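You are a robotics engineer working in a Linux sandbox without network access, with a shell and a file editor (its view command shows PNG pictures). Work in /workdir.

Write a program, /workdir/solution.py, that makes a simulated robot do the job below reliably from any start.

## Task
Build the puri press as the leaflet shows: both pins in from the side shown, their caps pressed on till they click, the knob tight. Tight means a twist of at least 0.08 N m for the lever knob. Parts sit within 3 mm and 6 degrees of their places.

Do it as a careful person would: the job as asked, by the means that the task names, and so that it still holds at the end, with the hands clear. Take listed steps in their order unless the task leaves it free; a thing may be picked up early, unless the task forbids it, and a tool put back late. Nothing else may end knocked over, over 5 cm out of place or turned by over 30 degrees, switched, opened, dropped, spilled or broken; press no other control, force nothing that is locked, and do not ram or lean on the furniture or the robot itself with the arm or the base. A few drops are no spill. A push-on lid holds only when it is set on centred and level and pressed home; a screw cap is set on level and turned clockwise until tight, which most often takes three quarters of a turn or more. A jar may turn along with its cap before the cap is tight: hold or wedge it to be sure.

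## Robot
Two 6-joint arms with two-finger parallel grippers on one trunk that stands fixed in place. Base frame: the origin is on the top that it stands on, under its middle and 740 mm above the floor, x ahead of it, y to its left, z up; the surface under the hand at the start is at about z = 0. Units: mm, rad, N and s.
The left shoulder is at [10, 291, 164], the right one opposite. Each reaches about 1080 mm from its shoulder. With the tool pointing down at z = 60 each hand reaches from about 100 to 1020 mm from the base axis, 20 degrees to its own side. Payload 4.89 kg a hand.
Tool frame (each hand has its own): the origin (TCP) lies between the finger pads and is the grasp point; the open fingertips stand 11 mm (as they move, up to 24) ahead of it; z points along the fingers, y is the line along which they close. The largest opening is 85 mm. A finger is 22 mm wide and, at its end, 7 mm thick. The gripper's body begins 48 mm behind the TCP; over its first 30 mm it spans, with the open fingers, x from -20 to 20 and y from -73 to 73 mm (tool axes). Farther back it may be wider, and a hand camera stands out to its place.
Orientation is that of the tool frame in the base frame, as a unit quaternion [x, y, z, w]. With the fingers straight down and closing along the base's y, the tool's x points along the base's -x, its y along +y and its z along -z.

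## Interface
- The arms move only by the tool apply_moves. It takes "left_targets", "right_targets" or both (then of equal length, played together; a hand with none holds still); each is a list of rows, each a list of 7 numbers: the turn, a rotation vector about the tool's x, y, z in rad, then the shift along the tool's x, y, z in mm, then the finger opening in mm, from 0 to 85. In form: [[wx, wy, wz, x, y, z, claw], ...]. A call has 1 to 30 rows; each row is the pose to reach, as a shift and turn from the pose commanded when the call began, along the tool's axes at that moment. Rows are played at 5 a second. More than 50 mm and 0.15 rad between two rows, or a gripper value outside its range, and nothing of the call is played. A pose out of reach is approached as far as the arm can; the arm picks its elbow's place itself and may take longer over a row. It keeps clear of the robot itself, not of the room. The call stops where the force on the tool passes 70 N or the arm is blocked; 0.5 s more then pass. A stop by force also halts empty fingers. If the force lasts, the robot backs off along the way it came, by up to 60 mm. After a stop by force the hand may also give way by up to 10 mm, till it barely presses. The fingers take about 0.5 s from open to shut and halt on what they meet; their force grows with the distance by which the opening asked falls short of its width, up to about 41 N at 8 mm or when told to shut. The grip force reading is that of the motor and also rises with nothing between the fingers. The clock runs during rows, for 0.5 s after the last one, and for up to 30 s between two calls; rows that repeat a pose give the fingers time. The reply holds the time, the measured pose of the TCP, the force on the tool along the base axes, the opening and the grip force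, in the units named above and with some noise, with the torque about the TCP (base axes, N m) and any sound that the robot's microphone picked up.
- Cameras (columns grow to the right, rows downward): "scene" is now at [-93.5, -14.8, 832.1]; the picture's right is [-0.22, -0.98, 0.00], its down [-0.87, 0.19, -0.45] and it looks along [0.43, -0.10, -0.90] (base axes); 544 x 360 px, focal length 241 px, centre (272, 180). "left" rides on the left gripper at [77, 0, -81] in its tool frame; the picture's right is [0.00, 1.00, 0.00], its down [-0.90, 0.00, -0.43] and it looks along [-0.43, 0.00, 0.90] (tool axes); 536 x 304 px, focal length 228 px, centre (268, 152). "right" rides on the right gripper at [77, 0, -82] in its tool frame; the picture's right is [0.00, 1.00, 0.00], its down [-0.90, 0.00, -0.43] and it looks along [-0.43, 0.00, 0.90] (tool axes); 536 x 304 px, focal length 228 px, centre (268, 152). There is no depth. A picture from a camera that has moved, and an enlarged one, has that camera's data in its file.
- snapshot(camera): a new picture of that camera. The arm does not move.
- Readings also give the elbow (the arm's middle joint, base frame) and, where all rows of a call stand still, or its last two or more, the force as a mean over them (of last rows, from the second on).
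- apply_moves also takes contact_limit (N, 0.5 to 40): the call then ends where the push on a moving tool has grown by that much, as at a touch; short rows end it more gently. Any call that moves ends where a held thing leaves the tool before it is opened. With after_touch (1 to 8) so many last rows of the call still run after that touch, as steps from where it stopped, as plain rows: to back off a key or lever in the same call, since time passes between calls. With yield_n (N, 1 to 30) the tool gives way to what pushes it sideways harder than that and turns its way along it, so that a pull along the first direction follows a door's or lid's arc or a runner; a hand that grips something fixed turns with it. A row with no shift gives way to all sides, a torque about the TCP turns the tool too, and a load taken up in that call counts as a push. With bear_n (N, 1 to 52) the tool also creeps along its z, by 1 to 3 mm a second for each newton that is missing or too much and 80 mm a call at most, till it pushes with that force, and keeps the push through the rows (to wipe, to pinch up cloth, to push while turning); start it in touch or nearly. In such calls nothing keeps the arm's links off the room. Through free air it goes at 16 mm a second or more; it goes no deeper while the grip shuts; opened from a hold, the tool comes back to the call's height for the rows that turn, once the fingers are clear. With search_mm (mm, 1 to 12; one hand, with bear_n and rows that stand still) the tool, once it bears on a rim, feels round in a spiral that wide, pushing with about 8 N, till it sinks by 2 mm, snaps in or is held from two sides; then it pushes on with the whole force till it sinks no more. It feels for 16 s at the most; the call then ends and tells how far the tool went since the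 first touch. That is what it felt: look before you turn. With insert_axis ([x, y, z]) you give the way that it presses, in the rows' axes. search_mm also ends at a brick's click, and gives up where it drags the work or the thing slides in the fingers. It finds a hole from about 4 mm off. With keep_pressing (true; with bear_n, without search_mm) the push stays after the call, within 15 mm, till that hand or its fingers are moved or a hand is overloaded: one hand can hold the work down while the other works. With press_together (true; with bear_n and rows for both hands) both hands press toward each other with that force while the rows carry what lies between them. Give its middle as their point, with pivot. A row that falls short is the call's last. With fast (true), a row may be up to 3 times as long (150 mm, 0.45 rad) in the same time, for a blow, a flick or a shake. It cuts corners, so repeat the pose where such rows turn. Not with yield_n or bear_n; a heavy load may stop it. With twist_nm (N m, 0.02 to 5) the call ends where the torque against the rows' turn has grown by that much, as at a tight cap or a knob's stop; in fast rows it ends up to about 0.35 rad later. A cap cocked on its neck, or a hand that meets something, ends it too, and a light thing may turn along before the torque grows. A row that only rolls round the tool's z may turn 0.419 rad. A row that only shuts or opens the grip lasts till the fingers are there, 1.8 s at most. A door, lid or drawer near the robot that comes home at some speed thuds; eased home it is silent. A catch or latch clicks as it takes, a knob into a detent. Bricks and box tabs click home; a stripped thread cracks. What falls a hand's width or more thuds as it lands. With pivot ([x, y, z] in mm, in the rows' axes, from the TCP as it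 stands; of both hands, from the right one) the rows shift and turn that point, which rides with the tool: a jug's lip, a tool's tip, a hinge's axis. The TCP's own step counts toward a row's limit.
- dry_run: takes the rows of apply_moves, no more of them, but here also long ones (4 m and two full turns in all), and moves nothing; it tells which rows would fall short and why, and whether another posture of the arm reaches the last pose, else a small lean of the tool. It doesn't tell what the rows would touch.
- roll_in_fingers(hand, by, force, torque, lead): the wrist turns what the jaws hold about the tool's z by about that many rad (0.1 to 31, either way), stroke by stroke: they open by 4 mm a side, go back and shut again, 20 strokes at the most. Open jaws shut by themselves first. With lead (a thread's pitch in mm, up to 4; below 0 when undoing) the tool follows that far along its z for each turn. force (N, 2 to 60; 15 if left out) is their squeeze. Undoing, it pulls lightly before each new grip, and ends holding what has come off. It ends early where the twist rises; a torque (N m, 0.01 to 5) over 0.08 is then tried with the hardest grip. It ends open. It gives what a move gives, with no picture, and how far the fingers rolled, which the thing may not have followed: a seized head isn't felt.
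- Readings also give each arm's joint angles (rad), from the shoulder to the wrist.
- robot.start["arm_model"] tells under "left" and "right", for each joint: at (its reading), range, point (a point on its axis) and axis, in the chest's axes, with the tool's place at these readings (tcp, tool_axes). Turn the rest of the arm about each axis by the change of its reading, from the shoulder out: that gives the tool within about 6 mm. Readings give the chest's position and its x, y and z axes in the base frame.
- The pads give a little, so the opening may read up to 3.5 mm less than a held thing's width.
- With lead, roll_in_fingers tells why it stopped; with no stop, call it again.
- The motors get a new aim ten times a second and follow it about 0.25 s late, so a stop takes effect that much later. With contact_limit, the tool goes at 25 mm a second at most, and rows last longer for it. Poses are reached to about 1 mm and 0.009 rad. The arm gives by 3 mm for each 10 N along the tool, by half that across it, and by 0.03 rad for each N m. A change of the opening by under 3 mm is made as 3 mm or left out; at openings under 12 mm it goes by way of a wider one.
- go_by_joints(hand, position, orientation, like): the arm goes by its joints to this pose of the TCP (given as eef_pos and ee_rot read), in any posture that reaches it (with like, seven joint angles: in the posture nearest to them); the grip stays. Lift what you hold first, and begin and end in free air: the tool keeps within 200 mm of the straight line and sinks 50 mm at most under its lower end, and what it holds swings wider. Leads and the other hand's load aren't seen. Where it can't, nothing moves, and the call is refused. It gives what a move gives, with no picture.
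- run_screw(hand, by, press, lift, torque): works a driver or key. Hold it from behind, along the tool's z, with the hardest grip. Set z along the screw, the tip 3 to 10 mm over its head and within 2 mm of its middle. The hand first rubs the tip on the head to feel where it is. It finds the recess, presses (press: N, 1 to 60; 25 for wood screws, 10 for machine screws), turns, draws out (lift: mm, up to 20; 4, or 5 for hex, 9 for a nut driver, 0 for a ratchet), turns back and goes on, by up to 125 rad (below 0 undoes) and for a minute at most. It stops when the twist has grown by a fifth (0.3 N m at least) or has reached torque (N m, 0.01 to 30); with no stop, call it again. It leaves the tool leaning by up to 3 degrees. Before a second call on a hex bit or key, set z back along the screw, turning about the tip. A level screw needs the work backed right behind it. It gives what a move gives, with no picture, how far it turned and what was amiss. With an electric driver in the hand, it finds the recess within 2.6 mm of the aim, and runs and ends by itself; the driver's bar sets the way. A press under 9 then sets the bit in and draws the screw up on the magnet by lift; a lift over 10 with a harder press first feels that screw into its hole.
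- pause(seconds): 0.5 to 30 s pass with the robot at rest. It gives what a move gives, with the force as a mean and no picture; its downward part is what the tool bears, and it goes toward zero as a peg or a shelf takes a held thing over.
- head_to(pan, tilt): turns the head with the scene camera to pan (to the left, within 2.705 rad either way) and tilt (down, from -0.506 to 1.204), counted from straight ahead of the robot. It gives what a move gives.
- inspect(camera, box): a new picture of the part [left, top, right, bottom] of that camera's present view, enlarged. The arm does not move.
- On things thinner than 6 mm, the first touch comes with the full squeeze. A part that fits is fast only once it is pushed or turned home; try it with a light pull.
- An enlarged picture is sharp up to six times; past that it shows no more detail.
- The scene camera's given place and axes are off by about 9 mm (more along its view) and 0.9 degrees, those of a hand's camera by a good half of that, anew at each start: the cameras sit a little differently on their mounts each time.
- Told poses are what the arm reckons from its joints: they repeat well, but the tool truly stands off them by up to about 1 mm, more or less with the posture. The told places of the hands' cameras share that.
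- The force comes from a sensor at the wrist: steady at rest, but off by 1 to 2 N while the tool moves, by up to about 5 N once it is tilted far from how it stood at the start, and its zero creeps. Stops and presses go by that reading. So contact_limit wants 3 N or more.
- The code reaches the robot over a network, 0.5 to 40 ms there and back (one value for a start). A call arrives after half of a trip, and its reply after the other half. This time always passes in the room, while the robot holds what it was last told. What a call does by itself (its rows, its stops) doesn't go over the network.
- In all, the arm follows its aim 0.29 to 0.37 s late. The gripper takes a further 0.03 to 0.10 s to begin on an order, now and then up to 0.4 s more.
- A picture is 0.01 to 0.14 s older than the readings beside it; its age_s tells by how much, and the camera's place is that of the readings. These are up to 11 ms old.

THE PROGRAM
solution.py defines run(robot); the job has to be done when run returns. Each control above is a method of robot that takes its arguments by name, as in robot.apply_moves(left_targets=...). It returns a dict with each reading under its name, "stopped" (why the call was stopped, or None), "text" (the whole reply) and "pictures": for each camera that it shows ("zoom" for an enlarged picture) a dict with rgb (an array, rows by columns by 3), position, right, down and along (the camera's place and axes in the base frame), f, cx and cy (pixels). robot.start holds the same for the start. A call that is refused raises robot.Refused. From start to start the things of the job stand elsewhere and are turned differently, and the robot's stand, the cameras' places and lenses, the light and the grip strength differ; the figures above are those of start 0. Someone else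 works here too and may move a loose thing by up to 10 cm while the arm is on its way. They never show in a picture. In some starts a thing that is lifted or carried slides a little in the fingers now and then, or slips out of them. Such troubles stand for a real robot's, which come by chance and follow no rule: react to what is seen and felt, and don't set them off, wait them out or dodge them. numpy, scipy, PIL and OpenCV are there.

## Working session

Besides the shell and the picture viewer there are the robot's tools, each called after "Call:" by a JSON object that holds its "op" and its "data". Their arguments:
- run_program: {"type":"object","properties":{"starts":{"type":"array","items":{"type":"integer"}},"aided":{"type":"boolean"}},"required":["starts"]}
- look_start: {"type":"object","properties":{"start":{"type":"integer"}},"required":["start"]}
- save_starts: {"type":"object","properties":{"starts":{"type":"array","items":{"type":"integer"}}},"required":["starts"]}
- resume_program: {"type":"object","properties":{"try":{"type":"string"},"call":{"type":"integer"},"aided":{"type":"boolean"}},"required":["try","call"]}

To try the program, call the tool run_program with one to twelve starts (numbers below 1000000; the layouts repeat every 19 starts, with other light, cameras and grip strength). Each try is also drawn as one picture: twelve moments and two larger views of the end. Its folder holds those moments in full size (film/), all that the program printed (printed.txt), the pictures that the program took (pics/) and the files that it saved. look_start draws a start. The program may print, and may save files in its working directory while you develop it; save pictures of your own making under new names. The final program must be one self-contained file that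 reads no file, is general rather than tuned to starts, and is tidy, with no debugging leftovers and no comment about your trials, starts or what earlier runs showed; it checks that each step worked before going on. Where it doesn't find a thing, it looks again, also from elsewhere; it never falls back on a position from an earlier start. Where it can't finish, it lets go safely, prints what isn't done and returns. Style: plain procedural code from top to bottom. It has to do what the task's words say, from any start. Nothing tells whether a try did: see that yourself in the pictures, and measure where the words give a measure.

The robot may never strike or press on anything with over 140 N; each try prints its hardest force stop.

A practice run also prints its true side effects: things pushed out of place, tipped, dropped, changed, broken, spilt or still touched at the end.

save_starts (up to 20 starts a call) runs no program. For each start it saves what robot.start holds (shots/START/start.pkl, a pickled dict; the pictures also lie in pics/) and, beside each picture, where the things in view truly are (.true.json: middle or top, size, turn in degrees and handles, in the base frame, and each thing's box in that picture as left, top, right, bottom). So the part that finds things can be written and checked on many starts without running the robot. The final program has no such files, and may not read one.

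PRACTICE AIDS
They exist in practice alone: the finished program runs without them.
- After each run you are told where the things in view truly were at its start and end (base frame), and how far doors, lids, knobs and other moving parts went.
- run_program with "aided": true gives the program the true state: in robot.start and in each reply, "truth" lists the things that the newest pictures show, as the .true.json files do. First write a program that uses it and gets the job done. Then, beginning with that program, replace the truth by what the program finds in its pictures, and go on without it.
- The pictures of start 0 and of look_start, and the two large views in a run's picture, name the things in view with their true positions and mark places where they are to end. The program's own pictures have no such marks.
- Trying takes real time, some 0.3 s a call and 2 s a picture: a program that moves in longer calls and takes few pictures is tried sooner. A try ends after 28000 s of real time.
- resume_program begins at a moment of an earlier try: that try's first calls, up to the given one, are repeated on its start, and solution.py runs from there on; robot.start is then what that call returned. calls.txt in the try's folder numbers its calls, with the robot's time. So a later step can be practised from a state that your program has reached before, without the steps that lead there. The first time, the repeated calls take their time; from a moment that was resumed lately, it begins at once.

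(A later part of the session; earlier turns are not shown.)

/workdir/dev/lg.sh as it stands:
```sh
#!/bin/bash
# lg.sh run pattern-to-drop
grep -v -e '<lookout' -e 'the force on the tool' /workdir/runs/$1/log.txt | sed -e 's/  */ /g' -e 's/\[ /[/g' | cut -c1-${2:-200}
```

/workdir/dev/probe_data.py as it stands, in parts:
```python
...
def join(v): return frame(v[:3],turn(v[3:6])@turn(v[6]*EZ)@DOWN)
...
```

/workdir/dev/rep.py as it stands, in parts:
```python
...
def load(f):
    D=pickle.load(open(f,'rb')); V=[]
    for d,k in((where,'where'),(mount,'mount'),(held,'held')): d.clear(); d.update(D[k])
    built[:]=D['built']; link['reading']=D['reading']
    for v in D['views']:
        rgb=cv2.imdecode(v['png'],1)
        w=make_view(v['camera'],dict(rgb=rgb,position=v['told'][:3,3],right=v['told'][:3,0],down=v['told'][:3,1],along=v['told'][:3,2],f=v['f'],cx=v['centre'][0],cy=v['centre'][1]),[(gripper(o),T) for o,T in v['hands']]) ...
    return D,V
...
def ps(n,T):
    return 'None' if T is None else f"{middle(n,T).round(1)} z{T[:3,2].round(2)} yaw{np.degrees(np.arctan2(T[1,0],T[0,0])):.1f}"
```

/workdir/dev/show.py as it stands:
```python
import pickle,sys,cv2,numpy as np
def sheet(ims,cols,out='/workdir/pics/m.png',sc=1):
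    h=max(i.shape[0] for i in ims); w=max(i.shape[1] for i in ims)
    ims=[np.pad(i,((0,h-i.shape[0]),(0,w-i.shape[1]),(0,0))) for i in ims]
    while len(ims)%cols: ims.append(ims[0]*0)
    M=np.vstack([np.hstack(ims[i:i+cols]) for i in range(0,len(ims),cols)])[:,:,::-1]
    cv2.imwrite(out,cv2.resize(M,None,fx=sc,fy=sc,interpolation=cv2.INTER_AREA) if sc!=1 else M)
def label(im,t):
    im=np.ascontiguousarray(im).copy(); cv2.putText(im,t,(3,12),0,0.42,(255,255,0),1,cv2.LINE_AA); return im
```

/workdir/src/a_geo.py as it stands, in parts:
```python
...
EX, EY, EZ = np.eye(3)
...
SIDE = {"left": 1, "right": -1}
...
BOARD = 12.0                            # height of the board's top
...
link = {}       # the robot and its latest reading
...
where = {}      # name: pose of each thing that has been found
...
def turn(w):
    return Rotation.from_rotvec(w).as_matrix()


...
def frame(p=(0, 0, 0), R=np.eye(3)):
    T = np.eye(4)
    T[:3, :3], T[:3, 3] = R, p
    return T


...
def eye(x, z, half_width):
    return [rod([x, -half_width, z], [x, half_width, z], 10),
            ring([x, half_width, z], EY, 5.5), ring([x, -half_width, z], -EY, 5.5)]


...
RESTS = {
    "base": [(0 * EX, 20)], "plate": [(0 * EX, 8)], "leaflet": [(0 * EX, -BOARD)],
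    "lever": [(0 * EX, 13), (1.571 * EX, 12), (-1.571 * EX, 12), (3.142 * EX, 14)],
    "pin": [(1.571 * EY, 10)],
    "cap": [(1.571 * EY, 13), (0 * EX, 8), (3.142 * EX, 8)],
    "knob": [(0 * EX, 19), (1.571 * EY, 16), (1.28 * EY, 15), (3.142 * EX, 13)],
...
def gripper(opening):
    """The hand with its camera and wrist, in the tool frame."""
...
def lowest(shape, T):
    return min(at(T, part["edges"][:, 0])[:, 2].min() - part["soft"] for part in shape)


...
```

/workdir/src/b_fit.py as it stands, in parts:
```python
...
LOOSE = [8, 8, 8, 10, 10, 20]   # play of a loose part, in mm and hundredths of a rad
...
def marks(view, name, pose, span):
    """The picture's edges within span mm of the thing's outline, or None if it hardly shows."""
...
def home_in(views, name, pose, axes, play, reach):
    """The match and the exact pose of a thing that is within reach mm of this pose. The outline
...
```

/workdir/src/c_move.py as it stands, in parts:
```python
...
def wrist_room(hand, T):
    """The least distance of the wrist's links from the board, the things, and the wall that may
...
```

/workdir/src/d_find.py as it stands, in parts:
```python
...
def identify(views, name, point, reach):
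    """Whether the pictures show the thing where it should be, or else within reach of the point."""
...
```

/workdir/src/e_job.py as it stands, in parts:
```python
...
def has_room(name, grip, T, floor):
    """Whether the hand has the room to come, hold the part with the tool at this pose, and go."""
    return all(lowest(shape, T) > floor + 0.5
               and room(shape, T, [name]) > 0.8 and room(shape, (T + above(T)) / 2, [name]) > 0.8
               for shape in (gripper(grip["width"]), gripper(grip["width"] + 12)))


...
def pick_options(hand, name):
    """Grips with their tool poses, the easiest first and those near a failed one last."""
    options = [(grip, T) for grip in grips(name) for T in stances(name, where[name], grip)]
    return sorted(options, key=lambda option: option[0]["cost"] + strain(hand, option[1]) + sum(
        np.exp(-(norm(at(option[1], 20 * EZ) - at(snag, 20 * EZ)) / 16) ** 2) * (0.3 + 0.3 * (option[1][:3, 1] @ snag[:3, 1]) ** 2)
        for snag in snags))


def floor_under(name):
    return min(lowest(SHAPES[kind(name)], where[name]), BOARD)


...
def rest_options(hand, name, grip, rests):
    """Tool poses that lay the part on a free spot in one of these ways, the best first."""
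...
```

```bash
cd /workdir; dev/lg.sh 022_start958 230 | grep -v '^ [a-z]' | awk '/build KNOB 0/,/build KNOB 2/'; echo; dev/lg.sh 022_start965 230 | grep -v '^ [a-z]' | awk '/build LEVER 0/,/build LEVER 2/'; echo;  grep -n -B8 -A8 'force' runs/022_start963/log.txt | grep -v lookout | grep -B6 -A6 -i 'passed\|70' | cut -c1-250 | head -50
```

```text
 488.1 912 build KNOB 0
 508.2 937 <identify knob True [537.5 -269.2 14. ] z[0.02 -0. -1. ] yaw25.0 sh [0.71 0.56] d035
 515.4 958 <plan_pick right [538. -281. 26.] z[-0.05 0.7 -0.71] x[-0.07 0.71 0.7 ] rest [379. 198. 40.] z[-0. -0.71 -0.71] x[0. 0.71 -0.71] dry 142
 525.2 969 <identify knob True [537.5 -269.3 14.1] z[0.02 0. -1. ] yaw25.0 sh [0.66 0.6 0.67] d036
 533.2 976 <feel right short 0.0 F[-1.3 -1.2 -0.5]
 534.3 976 <settle right [0.14 -0.35 -0.23] 0.010
 537.6 980 <pick_up opening 31.5 grip 42.0
 537.6 980 put_down knob
 549.9 999 <feel right short 15.6 F[-0.2 0. 2.2]
 549.9 999 <lower right height 0.6 F[-0.2 0. 2.2]
 566.1 1020 <identify knob True [377.6 181.4 26.8] z[0.03 -0.99 -0.16] yaw92.1 sh [0.65 0.62] d037
 573.5 1030 <plan_pick left [378. 182. 43.] z[0. -0.03 -1. ] x[-0.03 1. -0.03] rest [376. 186. 44.] z[0.19 0. -0.98] x[-0.98 0. -0.19] dry 156
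 579.7 1036 <identify knob True [377.7 181. 26.6] z[0.02 -0.99 -0.17] yaw91.8 sh [0.46 0.67 0.55] d038
 584.2 1040 <feel left short 0.0 F[0.3 -0.6 0.4]
 586.3 1043 <settle left [-0.77 0.24 -0.37] 0.008
 589.6 1048 <pick_up opening 31.5 grip 41.9
 589.6 1048 put_down knob
 597.1 1061 <feel left short 13.8 F[0.4 -1. 1.3]
 597.1 1061 <lower left height -1.2 F[0.4 -1. 1.3]
 609.8 1079 <identify knob True [382.5 192.2 27.2] z[0.98 -0.08 -0.15] yaw174.9 sh [0.63 0.62] d039
 616.1 1088 <plan_pick left [382. 192. 44.] z[0.04 -0. -1. ] x[-1. 0.08 -0.04] rest [376. 186. 44.] z[0.19 0. -0.98] x[-0.98 0. -0.19] dry 165
 621.9 1096 <identify knob True [382.6 192.2 27.2] z[0.98 -0.08 -0.15] yaw174.9 sh [0.57 0.65 0.64] d040
 628.9 1102 <feel left short 0.0 F[0.3 -0.2 0.3]
 631.0 1104 <settle left [-0.2 -0.36 -0.64] 0.014
 634.3 1109 <pick_up opening 31.5 grip 42.7
 634.3 1109 put_down knob
 639.6 1117 <feel left short 14.2 F[0.1 -0.4 1. ]
 639.6 1117 <lower left height -0.8 F[0.1 -0.4 1. ]
 652.6 1137 <identify knob True [382.5 186.2 27.4] z[0.99 -0.01 -0.15] yaw178.5 sh [0.57 0.59] d041
 661.2 1148 <plan_pick left [382. 186. 44.] z[0.04 -0. -1. ] x[-1. 0.01 -0.04] rest [376. 186. 44.] z[0.19 0. -0.98] x[-0.98 0. -0.19] dry 174
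 667.1 1157 <identify knob True [382.6 186.2 27.5] z[0.99 -0.01 -0.15] yaw178.2 sh [0.48 0.63 0.63] d042
 674.5 1163 <feel left short 0.0 F[-0.1 -0.2 0.7]
 676.6 1165 <settle left [-0.14 0.1 0.37] 0.010
 679.9 1171 <pick_up opening 31.5 grip 42.9
 679.9 1171 put_down knob
 685.0 1179 <feel left short 15.4 F[0.9 -0.7 1.3]
 685.0 1179 <lower left height 0.4 F[0.9 -0.7 1.3]
 688.1 1182 !! build the knob won't lie right
 688.1 1182 build KNOB 1
 688.1 1182 overview (0.5,)
 705.7 1212 <take_stock d043
 722.3 1235 <identify knob True [383.1 183.7 27.4] z[0.99 0. -0.16] yaw179.6 sh [0.59 0.61] d044
 731.6 1247 <plan_pick left [383. 184. 44.] z[0.03 0. -1. ] x[-1. -0. -0.03] rest [376. 186. 44.] z[0.19 0. -0.98] x[-0.98 0. -0.19] dry 190
 737.5 1256 <identify knob True [383.3 183.9 27.4] z[0.99 0. -0.16] yaw179.5 sh [0.51 0.63 0.57] d045
 745.3 1263 <feel left short 0.0 F[0.1 -0.6 1. ]
 747.4 1265 <settle left [0.63 0.12 0.4 ] 0.009
 750.7 1271 <pick_up opening 31.5 grip 43.0
 750.7 1271 put_down knob
 755.5 1279 <feel left short 15.9 F[0.5 -0.4 1.3]
 755.5 1279 <lower left height 0.9 F[0.5 -0.4 1.3]
 768.5 1299 <identify knob True [382.5 185.6 27.5] z[0.99 0.01 -0.16] yaw-179.2 sh [0.62 0.61] d046
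 777.1 1312 <plan_pick left [382. 186. 44.] z[0.04 0. -1. ] x[-1. -0.01 -0.04] rest [376. 186. 44.] z[0.19 0. -0.98] x[-0.98 0. -0.19] dry 199
 782.7 1323 <identify knob True [382.6 185.5 27.6] z[0.99 0. -0.16] yaw-179.7 sh [0.59 0.63 0.63] d047
 790.2 1330 <feel left short 0.0 F[0.5 -0.6 0.8]
 792.3 1333 <settle left [-0.47 -0.54 0.24] 0.011
 795.6 1339 <pick_up opening 31.5 grip 42.4
 795.6 1339 put_down knob
 800.6 1348 <feel left short 14.7 F[0.5 -0.1 1.3]
 800.6 1348 <lower left height -0.3 F[0.5 -0.1 1.3]
 813.6 1369 <identify knob True [383.6 181.2 26.8] z[0.98 0.08 -0.17] yaw-171.5 sh [0.49 0.48] d048
 819.9 1380 <plan_pick left [383. 181. 43.] z[0.03 0. -1. ] x[-1. -0.08 -0.03] rest [376. 186. 44.] z[0.19 0. -0.98] x[-0.98 0. -0.19] dry 208
 825.6 1389 <identify knob True [383.7 181.3 27.2] z[0.98 0.07 -0.16] yaw-176.3 sh [0.51 0.52 0.56] d049
 832.8 1397 <feel left short 0.0 F[0.7 0. 0.9]
 833.8 1398 <settle left [0.3 0.36 0.01] 0.010
 837.1 1404 <pick_up opening 31.5 grip 42.9
 837.1 1404 put_down knob
 842.4 1413 <feel left short 14.6 F[0.8 -0.6 1.7]
 842.4 1413 <lower left height -0.4 F[0.8 -0.6 1.7]
 855.1 1433 <identify knob True [381.9 185.5 27.5] z[0.99 -0. -0.16] yaw-179.9 sh [0.67 0.62] d050
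 861.6 1444 <plan_pick left [381. 186. 44.] z[0.04 -0. -1. ] x[-1. 0. -0.04] rest [376. 186. 44.] z[0.19 0. -0.98] x[-0.98 0. -0.19] dry 217
 867.5 1455 <identify knob True [382. 185.5 27.6] z[0.99 -0. -0.16] yaw-179.9 sh [0.61 0.64 0.62] d051
 875.4 1463 <feel left short 0.0 F[0. -0.5 0.5]
 876.5 1464 <settle left [-0.18 0.27 -0.24] 0.009
 879.8 1469 <pick_up opening 31.5 grip 42.5
 879.8 1469 put_down knob
 884.8 1478 <feel left short 15.1 F[0.4 -0.6 1.3]
 884.8 1478 <lower left height 0.1 F[0.4 -0.6 1.3]
 887.9 1482 !! build the knob won't lie right
 887.9 1482 build KNOB 2

 325.6 624 build LEVER 0
 344.9 647 <identify lever True [194.4 -149.2 26.3] z[-0.05 -0.02 -1. ] yaw-158.4 sh [0.84 0.71] d021
 344.9 648 <plan_pick right [217. -140. 44.] z[-0.05 -0.02 -1. ] x[0.93 0.37 -0.05] rest None dry 87
 353.6 658 <identify lever True [194.6 -149.2 26.7] z[-0.05 -0.02 -1. ] yaw-158.4 sh [0.75 0.69 0.77] d022
 358.4 663 <feel right short 0.0 F[0.3 0.1 1. ]
 358.4 663 <settle right [0.01 0.2 -0.36] 0.009
 361.8 669 <pick_up opening 16.0 grip 39.9
 361.8 669 hand_over lever
 361.8 704 !! hand_over the lever can't be passed from hand to hand
 361.8 704 !! build the lever can't be passed from hand to hand
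 361.8 704 build LEVER 1
 361.8 704 overview (0.5,)
 370.4 728 <take_stock d023
 370.4 744 !! build there is nowhere to lay the lever
 370.4 744 build LEVER 2

22-  69.6   227  build PLATE 0
25- 107.9   266    <identify plate True [255.1 246.3  18.8] z[ 0. -0.  1.] yaw0.2 sh [0.69 0.67] d001
26- 107.9   268    <plan_pick left [270. 246.  44.] z[-0.  0. -1.] x[ 1.  0. -0.] rest None dry 29
27- 116.6   277    <identify plate True [255.1 246.3  19.1] z[ 0. -0.  1.] yaw0.3 sh [0.64 0.68 0.74] d002
28- 121.4   282    <feel left short 0.0 F[-0.1 -0.6  0.7]
29- 121.4   282    <settle left [ 0.29  0.04 -0.25] 0.007
30: 122.3   284    <take_note stopped in row 1 (left hand): the force on the tool passed its limit at 70 N (the readings are from after the  [] FL[-0.8  0.1 -1.5] FR[0.1 0.5 0.2]
31- 124.1   287    <pick_up opening 18.0 grip 21.2
32- 124.1   287    line_up plate
34- 131.1   303      <measure plate rel [-1.52  0.51 49.24] rot [ 0. -0.  0.] base [231.65  50.89  11.52] 0.22 sh [0.6  0.66 0.66 0.71] off 0.60 mid 0.5 inhand [-0.87 -0.94  0.85] 0.004 d003
35- 134.2   310      <measure plate rel [ 0.48  0.06 25.43] rot [ 0.   -0.   -0.01] base [231.72  50.85  12.08] 0.20 sh [0.52 0.64 0.75 0.75] off 0.78 mid 0.1 inhand [-1.07 -1.05  0.61] 0.005 d004
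36- 137.2   314      <settle left [0.17 0.07 0.08] 0.007
37: 141.9   321    <take_note stopped in row 20 (left hand): the force on the tool changed by as much as was asked; the commanded pose now l [] FL[-0.2 -1.1 -3.6] FR[0.4 0.6 0.3]
38- 141.9   321    <feel left short 3.2 F[-0.2 -1.1 -3.6]
39- 141.9   321    <lower left height 0.2 F[-0.2 -1.1 -3.6]
41- 145.0   325    check plate
42- 145.0   329      <measure plate rel [-0.23  0.26 -0.19] rot [ 0.01 -0.   -0.  ] base [231.9   50.53  12.23] 0.20 sh [0.58 0.63 0.71 0.73] off 0.47 mid 0.2 d005
43- 145.0   329  build FAR PIN 0
--
70- 239.7   470    <feel right short 0.0 F[0.1 0.4 0.5]
71- 241.8   472    <settle right [0.21 0.48 0.51] 0.004
72- 245.1   478    <pick_up opening 18.0 grip 21.5
73- 245.1   478    line_up far cap
75- 253.7   496      <measure far cap rel [ 1.04 51.71  0.34] rot [-0.01 -0.03  1.  ] base [231.89  50.82  11.56] 0.23 sh [0.64 0.58 0.66 0.75] off 0.27 inhand [ 0.31 -0.14 -0.25] -0.029 d015
76- 259.0   506      <measure far cap rel [ 0.03  0.23 15.95] rot [-0. -0.  1.] base [231.79  51.13  11.36] 0.15 sh [0.59 0.53 0.56 0.79] off 0.12 inhand [ 0.09 -0.02  0.02] -0.033 d016
77- 259.0   506      <settle right [0.   0.03 0.22] 0.004
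--
104- 340.6   646    <lower right height -0.1 F[-0.3  0.3 -1.8]
106- 343.7   650    check lever
107- 343.7   653      <measure lever rel [-0.83 -0.1   0.19] rot [-0.01  0.    0.  ] base [232.54  50.43  11.43] -0.55 sh [0.55 0.64 0.71 0.71] off 0.31 mid 0.1 d022
108- 343.7   653  build NEAR PIN 0
111- 361.3   697    <identify near pin True [135.8 297.7  25.7] z[-0.02  1.   -0.01] yaw-88.6 sh [0.57 0.65] d023
112- 361.3   713    <plan_pick left [136. 291.  45.] z[-0.01  0.37 -0.93] x[-0.02  0.93  0.37] rest [254. 239.  39.] z[-0.    0.38 -0.92] x[0.   0.92 0.38] dry 161
113- 370.8   721    <identify near pin True [135.8 297.9  25.6] z[-0.02  1.   -0.01] yaw-88.6 sh [0.55 0.6  0.7 ] d024
114- 375.5   725    <feel left short 0.0 F[ 0.  -0.6 -0.7]
115- 377.6   727    <settle left [0.54 0.82 0.52] 0.006
116- 380.8   732    <pick_up opening 8.0 grip 20.6
117- 380.8   732    put_down near pin
118: 386.2   741      <take_note stopped in row 9 (left hand): the force on the tool changed by as much as was asked; the commanded pose now li [] FL[ 0.2 -0.8 -0.9] FR[ 0.   0.9 -0.1]
119- 386.2   741      <feel left short 15.0 F[ 0.2 -0.8 -0.9]
```

View /workdir/runs/022_start965/film.png

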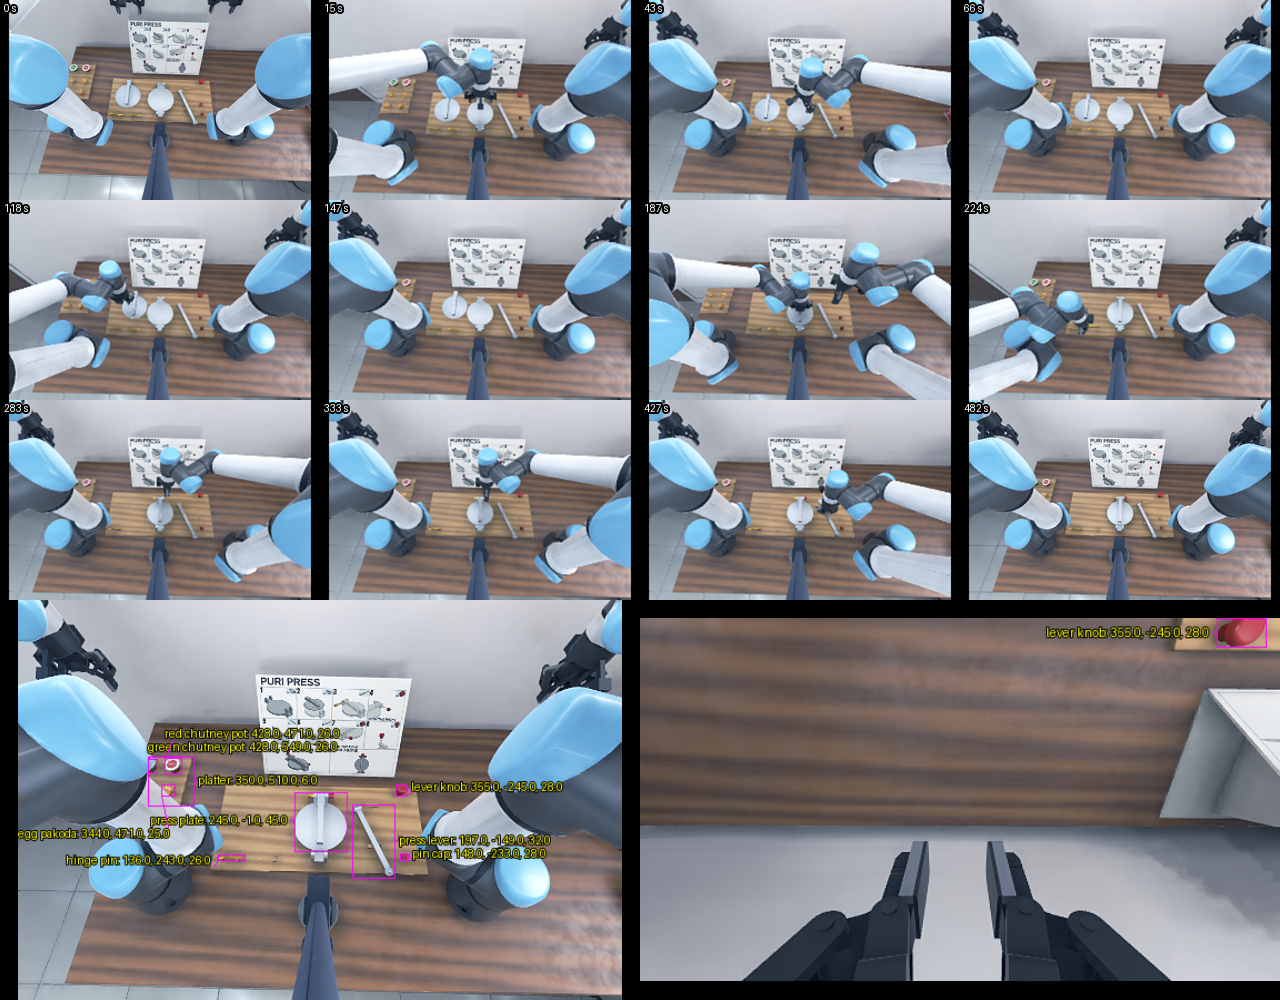

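```bash
cd /workdir && cat dev/stack.py dev/rep.py dev/sub.py; python dev/stack.py 022_start965 1 21 22 && cp pics/m.png pics/m1.png; python dev/stack.py 022_start958 1 37 39 41 42
```

```text
import sys,cv2,numpy as np,glob
d=glob.glob('/workdir/runs/'+sys.argv[1])[0]; cols=int(sys.argv[2]); ims=[cv2.imread(f'{d}/d{int(n):03d}.jpg') for n in sys.argv[3:]]
w=max(i.shape[1] for i in ims); ims=[np.pad(i,((0,0),(0,w-i.shape[1]),(0,0))) for i in ims]
while len(ims)%cols: ims.append(ims[0]*0)
cv2.imwrite('/workdir/pics/m.png',np.vstack([np.hstack(ims[i:i+cols]) for i in range(0,len(ims),cols)]))
import sys,time,pickle,glob; sys.path.insert(0,'/workdir/dev')
from show import sheet,label
exec(''.join(open(f).read() for f in sorted(glob.glob('/workdir/src/[a-e]_*.py'))))
np.set_printoptions(precision=2,suppress=True,linewidth=160)
def load(f):
    D=pickle.load(open(f,'rb')); V=[]
    for d,k in((where,'where'),(mount,'mount'),(held,'held')): d.clear(); d.update(D[k])
    built[:]=D['built']; link['reading']=D['reading']
    for v in D['views']:
        rgb=cv2.imdecode(v['png'],1)
        w=make_view(v['camera'],dict(rgb=rgb,position=v['told'][:3,3],right=v['told'][:3,0],down=v['told'][:3,1],along=v['told'][:3,2],f=v['f'],cx=v['centre'][0],cy=v['centre'][1]),[(gripper(o),T) for o,T in v['hands']]); w['raw']=rgb; V.append(w)
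    return D,V
def draw(view,poses,txt='',sc=1):
    im=cv2.resize(view['raw'],None,fx=sc,fy=sc,interpolation=cv2.INTER_CUBIC)
    for n,T in poses.items():
        P,uv,ac,rim=traced(view,n,T); fr=unhidden(view,n,at(T,P))
        for p,k in zip(uv[fr],rim[fr]): cv2.circle(im,(int(p[0]*sc*16-8),int(p[1]*sc*16-8)),10,(0,255,0) if k else (255,0,255),-1,cv2.LINE_AA,4)
    return label(im,txt)
def ps(n,T):
    return 'None' if T is None else f"{middle(n,T).round(1)} z{T[:3,2].round(2)} yaw{np.degrees(np.arctan2(T[1,0],T[0,0])):.1f}"
def sub(f,a,b):
    f='/workdir/src/'+{'A':'a_geo','B':'b_fit','C':'c_move','D':'d_find','E':'e_job','Z':'z_dev'}[f]+'.py'
    s=open(f).read(); assert s.count(a)==1,(f,s.count(a),a); open(f,'w').write(s.replace(a,b))
def func(f,name,new):
    """replace a whole top-level function"""
    import re
    f='/workdir/src/'+{'A':'a_geo','B':'b_fit','C':'c_move','D':'d_find','E':'e_job','Z':'z_dev'}[f]+'.py'
    s=open(f).read(); i=s.index(f'\ndef {name}(')+1; m=re.compile(r'\n\n\n(?=\S)').search(s,i); j=m.start() if m else len(s.rstrip('\n'))
    open(f,'w').write(s[:i]+new.strip('\n')+s[j:])
```

View /workdir/pics/m1.png

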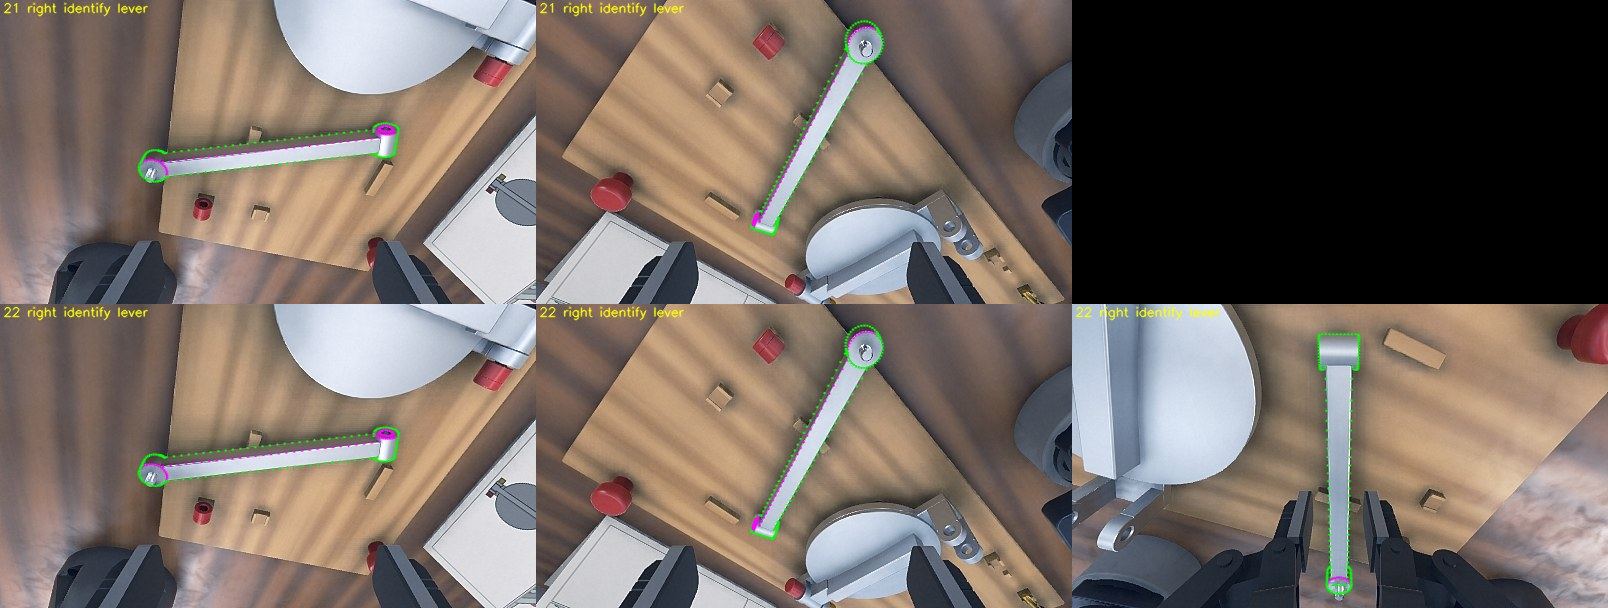

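View /workdir/pics/m.png

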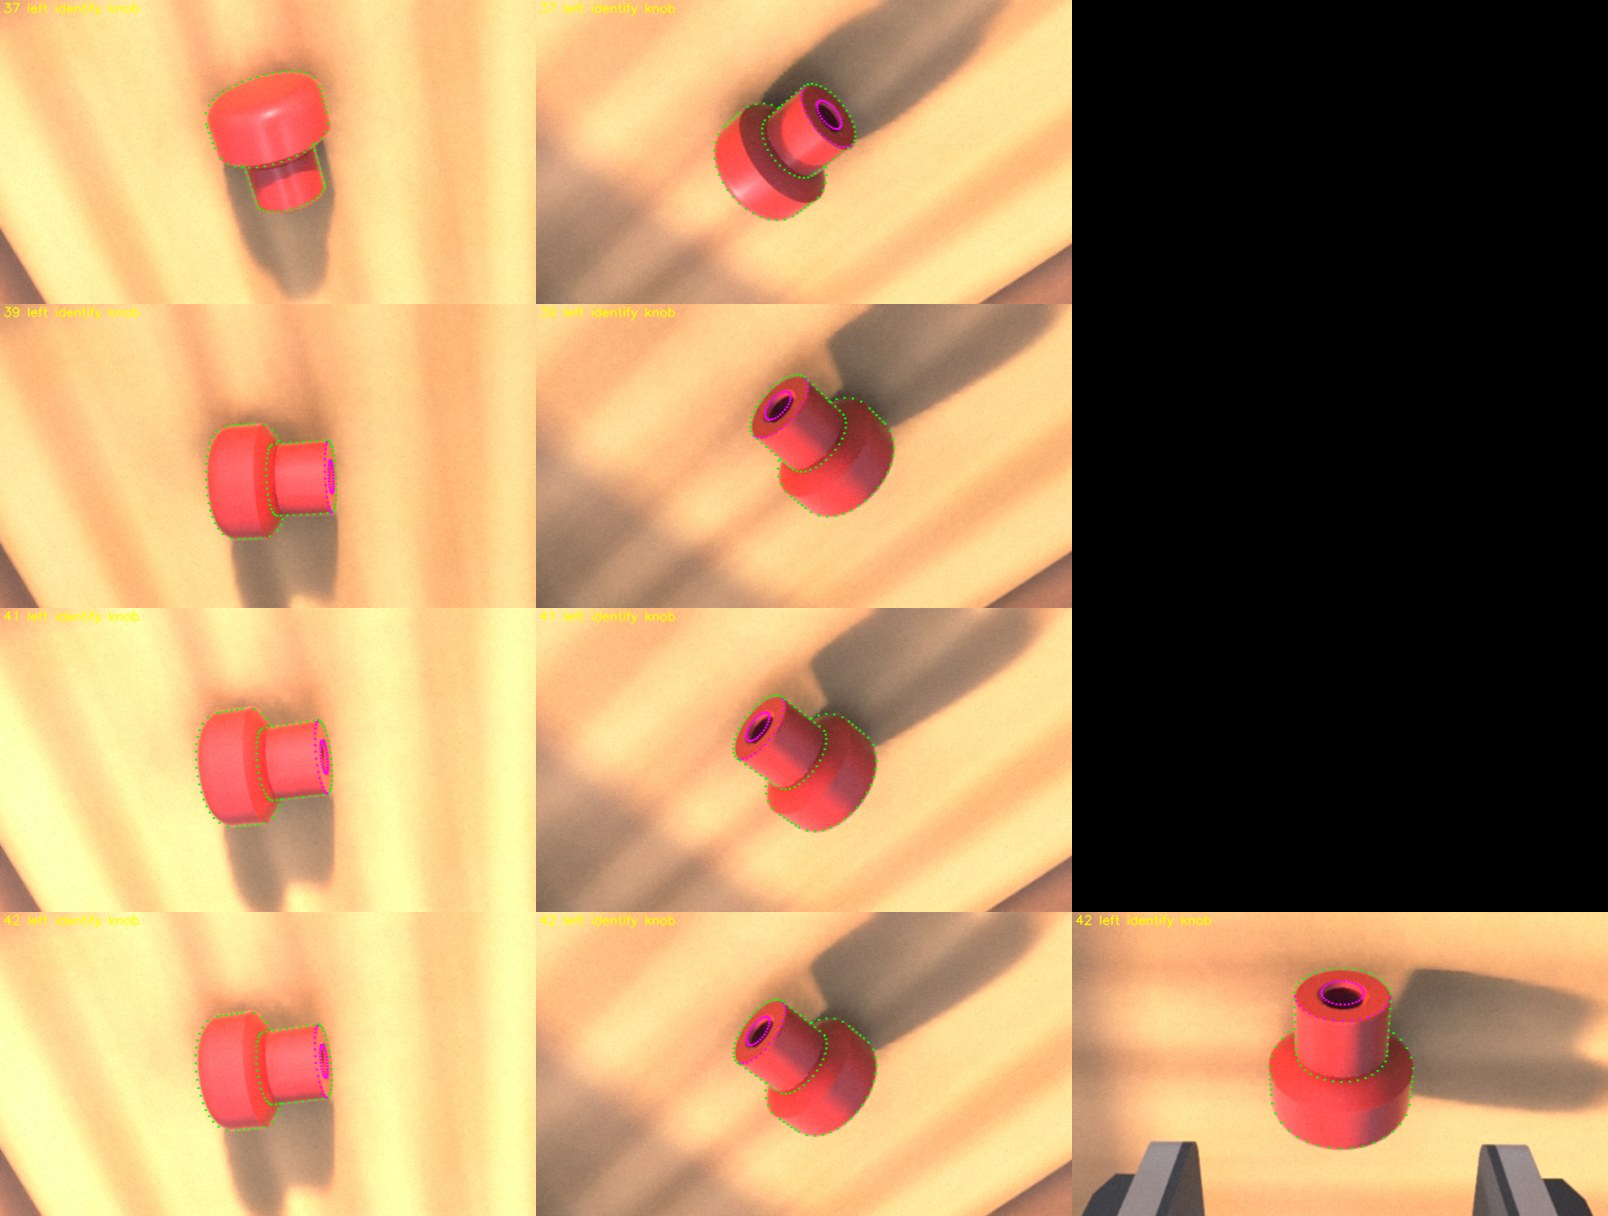

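```bash
cd /workdir && ls dev; sed -n 1,60p dev/t25.py; grep -l dry_run dev/*.py; dev/lg.sh 020_start46 230 | grep -v '^ [a-z]' | awk '/build KNOB 0/,/line_up/' | grep -v -e feel -e settle
```

```text
ba0.py
base0.py
base1.py
cal.pkl
g1.pkl
g2.pkl
geo.py
lf.py
lg.sh
meas.py
meas2.py
meas3.py
mont.py
off.py
probe_data.py
probe_knob.py
rep.py
show.py
stack.py
sub.py
t1.py
t2.py
t20.py
t21.py
t22.py
t23.py
t24.py
t25.py
t3.py
t4.py
t5.py
t6.py
exec(open('dev/rep.py').read())
import os
def cases():
    for d in sorted(glob.glob('runs/01[2-9]_*')+glob.glob('runs/0[2-9]*')):
        if d.startswith('runs/016'): continue
        ref=None
        for f in sorted(glob.glob(d+'/s[0-9]*.pkl')):
            D=pickle.load(open(f,'rb'))
            if D['call']!='measure' or D['args'][0] not in D['held']: ref=None; continue
            n=D['args'][0]
            if ref is None: ref=D['held'][n]['pose'].copy()
            yield f,n,ref
def one(f,n,ref):
    global look
    D,V=load(f); held[n]['pose']=ref.copy(); where[n]=tool(held[n]['hand'])@ref
    it=iter(V); look=lambda *a: next(it)
    try: measure(*D['args'])
    except Setback as e: return None
    T=inv(goal(n))@where[n]; tip=[0,0,-54] if kind(n)=='pin' else [0,0,0]
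    return (held[n]['pose']-ref)[:3,3], at(held[n]['pose'],tip)-at(ref,tip), T[:3,3], [match([v],n,where[n])[1] for v in V]
if __name__=='__main__':
    kinds=sys.argv[1].split(','); out={}
    for f,n,ref in cases():
        if kind(n) in kinds:
            r=one(f,n,ref)
            print(f[5:],n, *( [np.array(x) for x in r] if r else ['FAIL']))
            if r: out.setdefault(kind(n),[]).append(np.r_[r[0],r[1]])
    for k,v in out.items(): print(k,len(v),'median abs',np.median(np.abs(v),0),'p90',np.percentile(np.abs(v),90,axis=0),'mean',np.mean(v,0))
dev/probe_data.py
 472.3 769 build KNOB 0
 491.6 793 <identify knob True [537.4 -268.6 12.2] z[0.01 -0.02 -1. ] yaw15.5 sh [0.75 0.59] d035
 497.4 823 <plan_pick right [538. -279. 25.] z[-0.06 0.69 -0.72] x[-0.08 0.71 0.69] rest [378. 201. 39.] z[-0. -0.71 -0.71] x[0. 0.71 -0.71] dry 149
 509.6 831 <identify knob True [537.3 -268.3 12.5] z[0.01 -0. -1. ] yaw15.5 sh [0.76 0.49 0.63] d036
 517.5 840 <pick_up opening 31.6 grip 29.0
 517.5 840 put_down knob
 530.0 859 <lower right height -0.5 F[1.6 1.6 2.5]
 546.3 883 <identify knob True [373.4 186.4 26.7] z[-0.02 -0.99 -0.12] yaw88.6 sh [0.68 0.45] d037
 546.3 889 <plan_pick left [373. 179. 38.] z[0.01 0.65 -0.76] x[-0.02 -0.76 -0.65] rest [378. 201. 37.] z[0. -0.83 -0.56] x[0. -0.56 0.83] dry 160
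 559.3 902 <identify knob True [373.6 186.5 27. ] z[-0.01 -0.99 -0.15] yaw89.2 sh [0.7 0.47 0.56] d038
 569.7 913 <pick_up opening 31.6 grip 28.7
 569.7 913 put_down knob
 577.2 925 <lower left height -0.1 F[0. 2.1 1.8]
 590.0 942 <identify knob True [377.5 189.7 29.2] z[-0.01 -0. 1. ] yaw104.4 sh [0.59 0.64] d039
 590.0 942 <plan_pick left [377. 190. 42.] z[0.01 0. -1. ] x[-0.97 0.25 -0.01] rest None dry 168
 594.1 947 <identify knob True [377.6 189.6 29.1] z[-0.01 -0. 1. ] yaw104.4 sh [0.54 0.69 0.86] d040
 604.0 959 <pick_up opening 31.2 grip 28.6
 604.0 959 line_up knob
```

```bash
cd /workdir && cat > dev/t30.py <<'EOF'
exec(open('dev/rep.py').read())
D,V=load('runs/022_start958/s037.pkl')
print(D['call'],D['args'])
st=pickle.load(open('shots/0/start.pkl','rb')) if glob.glob('shots/0/start.pkl') else None
class R: start=st
link['robot']=R
print(identify(V,*D['args']), ps('knob',where['knob']))
link['free spot']=np.array([360,200,12.])
name='knob'; floor=floor_under(name); print('floor',floor)
for hand in SIDE:
  for grip,T in pick_options(hand,name):
    ok=has_room(name,grip,T,floor)
    ro=rest_options(hand,name,grip,RESTS['knob'][:1])
    if ro and abs(T[2,1])<0.1:
        print(hand,T[:3,2],T[:3,0],ok,[round(lowest(gripper(w),T)-floor,1) for w in (31,43)],round(wrist_room(hand,T)),[(t[:3,2].round(2).tolist(),has_room(name,grip,t,BOARD-3),round(wrist_room(hand,t))) for t in ro[:3]])
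EOF
python dev/t30.py
```

```text
identify ('knob', array([380.03, 186.68,  28.78]), 25)
True [377.6 181.4  26.6] z[ 0.03 -0.99 -0.17] yaw92.4
floor 9.377939250467055
left [-0.02  0.69 -0.73] [-0.02  0.73  0.69] True [np.float64(5.2), np.float64(6.3)] 86 [([0.0, -0.83, -0.56], False, 108), ([-0.0, -0.83, -0.56], False, 108), ([-0.0, -0.83, -0.56], False, 108)]
left [-0.02  0.69 -0.73] [ 0.02 -0.73 -0.69] False [np.float64(5.2), np.float64(6.3)] 86 [([-0.0, 0.83, -0.56], False, 46), ([0.0, 0.83, -0.56], False, 46), ([-0.0, 0.83, -0.56], False, 46)]
left [-0.03  0.81 -0.58] [-0.02  0.58  0.82] False [np.float64(4.7), np.float64(5.6)] 49 [([0.0, -0.71, -0.71], True, 147), ([-0.0, -0.71, -0.71], True, 147), ([-0.0, -0.71, -0.71], True, 147)]
left [-0.03  0.81 -0.58] [ 0.02 -0.58 -0.82] False [np.float64(-0.9), np.float64(-0.9)] 49 [([0.0, 0.71, -0.71], True, 85), ([-0.0, 0.71, -0.71], True, 85), ([-0.0, 0.71, -0.71], True, 85)]
right [-0.02  0.69 -0.73] [ 0.02 -0.73 -0.69] False [np.float64(5.2), np.float64(6.3)] 45 [([0.0, -0.83, -0.56], True, 108), ([0.0, -0.83, -0.56], True, 108), ([0.0, -0.83, -0.56], True, 108)]
right [-0.02  0.69 -0.73] [-0.02  0.73  0.69] True [np.float64(5.2), np.float64(6.3)] 45 [([0.0, 0.83, -0.56], False, 5), ([0.0, 0.83, -0.56], False, 5), ([-0.0, 0.83, -0.56], False, 5)]
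right [-0.03  0.81 -0.58] [ 0.02 -0.58 -0.82] False [np.float64(-0.9), np.float64(-0.9)] 22 [([0.0, -0.71, -0.71], True, 147), ([0.0, -0.71, -0.71], True, 147), ([-0.0, -0.71, -0.71], True, 147)]
right [-0.03  0.81 -0.58] [-0.02  0.58  0.82] False [np.float64(4.7), np.float64(5.6)] 22 [([0.0, 0.71, -0.71], False, 34), ([0.0, 0.71, -0.71], False, 34), ([-0.0, 0.71, -0.71], False, 34)]
```

```bash
cd /workdir && cat > dev/t31.py <<'EOF'
exec(open('dev/rep.py').read())
for d in sorted(glob.glob('runs/02[0-2]_*')):
    for f in sorted(glob.glob(d+'/s[0-9]*.pkl')):
        D=pickle.load(open(f,'rb'))
        if D['call']=='identify' and D['args'][0]=='lever' and len(D['views'])==2:
            D,V=load(f)
            if not identify(V,*D['args']): print(f,'none'); continue
            T=where['lever']; out=[]
            for k in range(4):
                e,s,P=home_in(V,'lever',T@frame(R=turn(k*np.pi/2*EX)),np.eye(3),LOOSE,0)
                sh=[]
                for v in V:
                    m=marks(v,'lever',P,0.8); st=(m['points'][:,2]>8.3)&(m['points'][:,0]>190); sh+=list(m['sharp'][st])
                out.append(f"z{P[2,2]:+.0f} e{e:6.1f} s{s:.2f} stud {len(sh)} {np.mean(sh) if sh else 0:.2f}")
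            print(f[5:],' | '.join(out))
EOF
python dev/t31.py
```

```text
020_start24/s018.pkl z+1 e 239.9 s0.78 stud 74 0.75 | z-0 e  65.7 s0.47 stud 59 0.12 | z-1 e 211.7 s0.79 stud 1 0.71 | z+0 e  72.4 s0.49 stud 56 0.16
020_start46/s018.pkl z+1 e 242.2 s0.79 stud 74 0.62 | z-0 e  65.8 s0.47 stud 56 0.27 | z-1 e 214.9 s0.79 stud 13 0.46 | z+0 e  61.1 s0.46 stud 56 0.11
020_start49/s018.pkl z+1 e 215.3 s0.75 stud 74 0.62 | z+0 e  56.3 s0.46 stud 57 0.20 | z-1 e 195.4 s0.75 stud 13 0.31 | z-0 e  53.6 s0.45 stud 58 0.16
020_start54/s023.pkl z+1 e 220.1 s0.75 stud 74 0.71 | z-0 e  45.7 s0.44 stud 57 0.10 | z-1 e 190.0 s0.75 stud 0 0.00 | z+0 e  54.5 s0.45 stud 55 0.13
021_start951/s018.pkl z+1 e 221.1 s0.75 stud 74 0.64 | z-0 e  66.6 s0.48 stud 57 0.22 | z-1 e 202.2 s0.77 stud 13 0.65 | z+0 e  62.4 s0.47 stud 59 0.23
021_start954/s018.pkl z+1 e 197.2 s0.71 stud 74 0.61 | z+0 e  40.3 s0.43 stud 57 0.13 | z-1 e 176.0 s0.71 stud 12 0.31 | z-0 e  44.7 s0.43 stud 58 0.09
021_start957/s021.pkl z+1 e 212.4 s0.74 stud 74 0.53 | z-0 e  52.2 s0.45 stud 57 0.09 | z-1 e 207.6 s0.78 stud 13 0.67 | z+0 e  52.6 s0.45 stud 59 0.14
021_start957/s024.pkl z+1 e 213.8 s0.75 stud 74 0.55 | z-0 e  53.6 s0.45 stud 56 0.16 | z-1 e 200.1 s0.77 stud 13 0.32 | z+0 e  50.7 s0.45 stud 59 0.19
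021_start957/s030.pkl z+1 e 159.9 s0.64 stud 74 0.51 | z+0 e  35.7 s0.42 stud 46 0.12 | z-1 e 147.8 s0.66 stud 0 0.00 | z-0 e  42.9 s0.43 stud 61 0.21
021_start957/s033.pkl z+1 e 164.5 s0.65 stud 74 0.56 | z+0 e  61.1 s0.46 stud 46 0.16 | z-1 e 149.8 s0.66 stud 0 0.00 | z-0 e  68.5 s0.48 stud 61 0.27
021_start959/s018.pkl z+1 e 239.3 s0.79 stud 74 0.60 | z+0 e  58.0 s0.46 stud 56 0.19 | z-1 e 217.2 s0.80 stud 12 0.37 | z-0 e  59.3 s0.46 stud 58 0.22
021_start960/s018.pkl z+1 e 183.2 s0.69 stud 74 0.51 | z+0 e  46.6 s0.44 stud 57 0.12 | z-1 e 167.9 s0.70 stud 13 0.24 | z-0 e  42.7 s0.43 stud 58 0.09
021_start962/s018.pkl z+1 e 191.9 s0.70 stud 74 0.55 | z-0 e  41.5 s0.43 stud 57 0.13 | z-1 e 175.3 s0.71 stud 13 0.37 | z+0 e  46.5 s0.44 stud 58 0.16
022_start958/s018.pkl z+1 e 221.8 s0.76 stud 74 0.62 | z-0 e  41.9 s0.43 stud 56 0.19 | z-1 e 200.8 s0.76 stud 12 0.23 | z+0 e  37.0 s0.42 stud 56 0.09
022_start963/s018.pkl z+1 e 207.6 s0.73 stud 74 0.58 | z-0 e  57.4 s0.46 stud 57 0.15 | z-1 e 190.2 s0.74 stud 13 0.58 | z+0 e  64.2 s0.47 stud 59 0.18
022_start964/s018.pkl z+1 e 217.8 s0.75 stud 74 0.59 | z+0 e  56.0 s0.45 stud 57 0.15 | z-1 e 203.6 s0.77 stud 13 0.50 | z-0 e  57.0 s0.46 stud 58 0.12
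022_start965/s021.pkl z-1 e 209.9 s0.77 stud 7 0.85 | z+0 e  86.0 s0.51 stud 54 0.24 | z+1 e 237.1 s0.77 stud 74 0.73 | z+0 e  84.7 s0.51 stud 59 0.05
022_start967/s021.pkl z+1 e 228.6 s0.77 stud 74 0.56 | z+0 e  72.4 s0.49 stud 57 0.18 | z-1 e 206.2 s0.77 stud 13 0.50 | z+0 e  71.3 s0.48 stud 58 0.16
022_start968/s018.pkl z+1 e 237.3 s0.79 stud 74 0.69 | z+0 e  51.9 s0.45 stud 57 0.12 | z-1 e 216.6 s0.80 stud 12 0.58 | z-0 e  53.9 s0.45 stud 57 0.11
```

```bash
cd /workdir && awk '$0 ~ /36[01]\./' runs/022_start965/calls.txt | head -12; grep -c . runs/022_start965/calls.txt; cat dev/probe_knob.py | head -30; ls runs/022_start965 | head -5; ls runs/022_start965/*.pkl | tail -12
```

```text
248 361.8 s apply_moves
249 361.9 s dry_run
383
def run(robot):
    S['r']=robot.start; S['robot']=robot; b=np.array([332,50,12.])
    for h,s in (('left',1),('right',-1)):
        T=tool(h); go(h,[T[0,3],T[1,3],380],DOWN,85); go(h,[380,s*380,330],DOWN,85)
    h='left'; pl=np.array([355,245,12.])
    go(h,tcp(pl+[15,0,120],DOWN,0),DOWN,40); go(h,tcp(pl+[15,0,9],DOWN,0),DOWN,40,step=15,contact_limit=6,tag='at plate'); grip(h,0)
    go(h,tcp(pl+[15,0,100],DOWN,0),DOWN,0,step=15,tag='lift'); P=b+[15,0,20]
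    go(h,tcp(P+[0,0,80],DOWN,0),DOWN,0,step=20); go(h,tcp(P+[0,0,39],DOWN,0),DOWN,0,step=10,tag='over')
    go(h,tcp(P+[0,0,5],DOWN,0),DOWN,0,step=3,contact_limit=5,tag='down'); grip(h,32); go(h,tcp(P+[0,0,120],DOWN,0),DOWN,32)
    go('left',[300,220,170],L,85)
    h='right'; lv=np.array([239,-105,28.])
    go(h,tcp(lv+[105,0,110],DOWN,0),DOWN,36); go(h,tcp(lv+[105,0,0],DOWN,5),DOWN,36,step=15,contact_limit=6,tag='at lever'); grip(h,0)
    go(h,tcp(lv+[105,0,80],DOWN,5),DOWN,0,step=12,tag='lifted'); P=b+[12,0,54]
    go(h,tcp(P+[0,0,40],DOWN,5),DOWN,0,step=20); go(h,tcp(P+[0,0,26],DOWN,5),DOWN,0,step=10,tag='over'); zoom('left',b+[-93,0,60],4); zoom('right',b+[-93,0,60],3)
    go(h,tcp(P+[0,0,-3],DOWN,5),DOWN,0,step=2,contact_limit=4,tag='down'); grip(h,30); go(h,tcp(P+[0,0,80],DOWN,5),DOWN,30); zoom('left',b+[-93,0,60],4)
    go(h,[330,-230,150],DOWN,85)
    h='left'; R=rx(-.1)@L; G=np.array([237,189+19+13,26.])
    go(h,tcp(G+[0,0,90],R,6),R,32); go(h,tcp(G,R,6),R,32,step=10,contact_limit=6,tag='at pin'); grip(h,0)
    go(h,tcp(G+[0,0,80],R,6),R,0,step=12,tag='lifted')
    H=b+[-93,21.4+13,54]
    go(h,tcp(H+[0,62,40],R,6),R,0);go(h,tcp(H+[0,62,0],R,6),R,0,step=10,tag='pre'); zoom('left',H,2)
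    go(h,tcp(H+[0,0,0],R,6),R,0,step=3,contact_limit=5,tag='ins')
    grip(h,30); go(h,tcp(H+[0,10,60],R,6),R,30); go(h,[400,220,170],L,85)
    h='right'; K=np.array([407,-232,12+24.])
    go(h,tcp(K+[0,0,90],DOWN,6),DOWN,55); zoom(h,K,2); go(h,tcp(K,DOWN,6),DOWN,55,step=10,contact_limit=6,tag='at knob'); grip(h,0)
    go(h,tcp(K+[0,0,110],DOWN,6),DOWN,0,step=15,tag='lifted'); P=b+[112.4,0,74+24]
    go(h,tcp(P+[0,0,20],DOWN,6),DOWN,0,step=20);go(h,tcp(P+[0,0,6],DOWN,6),DOWN,0,step=10,tag='over'); zoom('left',P-[0,0,24],4); zoom(h,P-[0,0,24],3)
    go(h,tcp(P+[0,0,-12],DOWN,6),DOWN,0,step=1,contact_limit=3,tag='down'); zoom('left',P-[0,0,24],4)
    for i in range(5):
        S['r']=robot.roll_in_fingers(hand=h,by=12,force=15,torque=0.15,lead=1.25); rep(h,'roll'); log(S['r']['text'][-400:]); zoom('left',P-[0,0,24],4)
calls.txt
d000.jpg
d001.jpg
d002.jpg
d003.jpg
runs/022_start965/s019.pkl
runs/022_start965/s020.pkl
runs/022_start965/s021.pkl
runs/022_start965/s022.pkl
runs/022_start965/s023.pkl
runs/022_start965/s024.pkl
runs/022_start965/s025.pkl
runs/022_start965/s026.pkl
runs/022_start965/s027.pkl
runs/022_start965/s028.pkl
runs/022_start965/s029.pkl
runs/022_start965/s030.pkl
```

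Call:
{"op": "save_starts", "data": {"starts": [965,958]}}

```text
shots/965: start.pkl, pics/000_scene.true.json, pics/000_right.true.json, pics/000_left.true.json
shots/958: start.pkl, pics/000_scene.true.json, pics/000_right.true.json, pics/000_left.true.json
```

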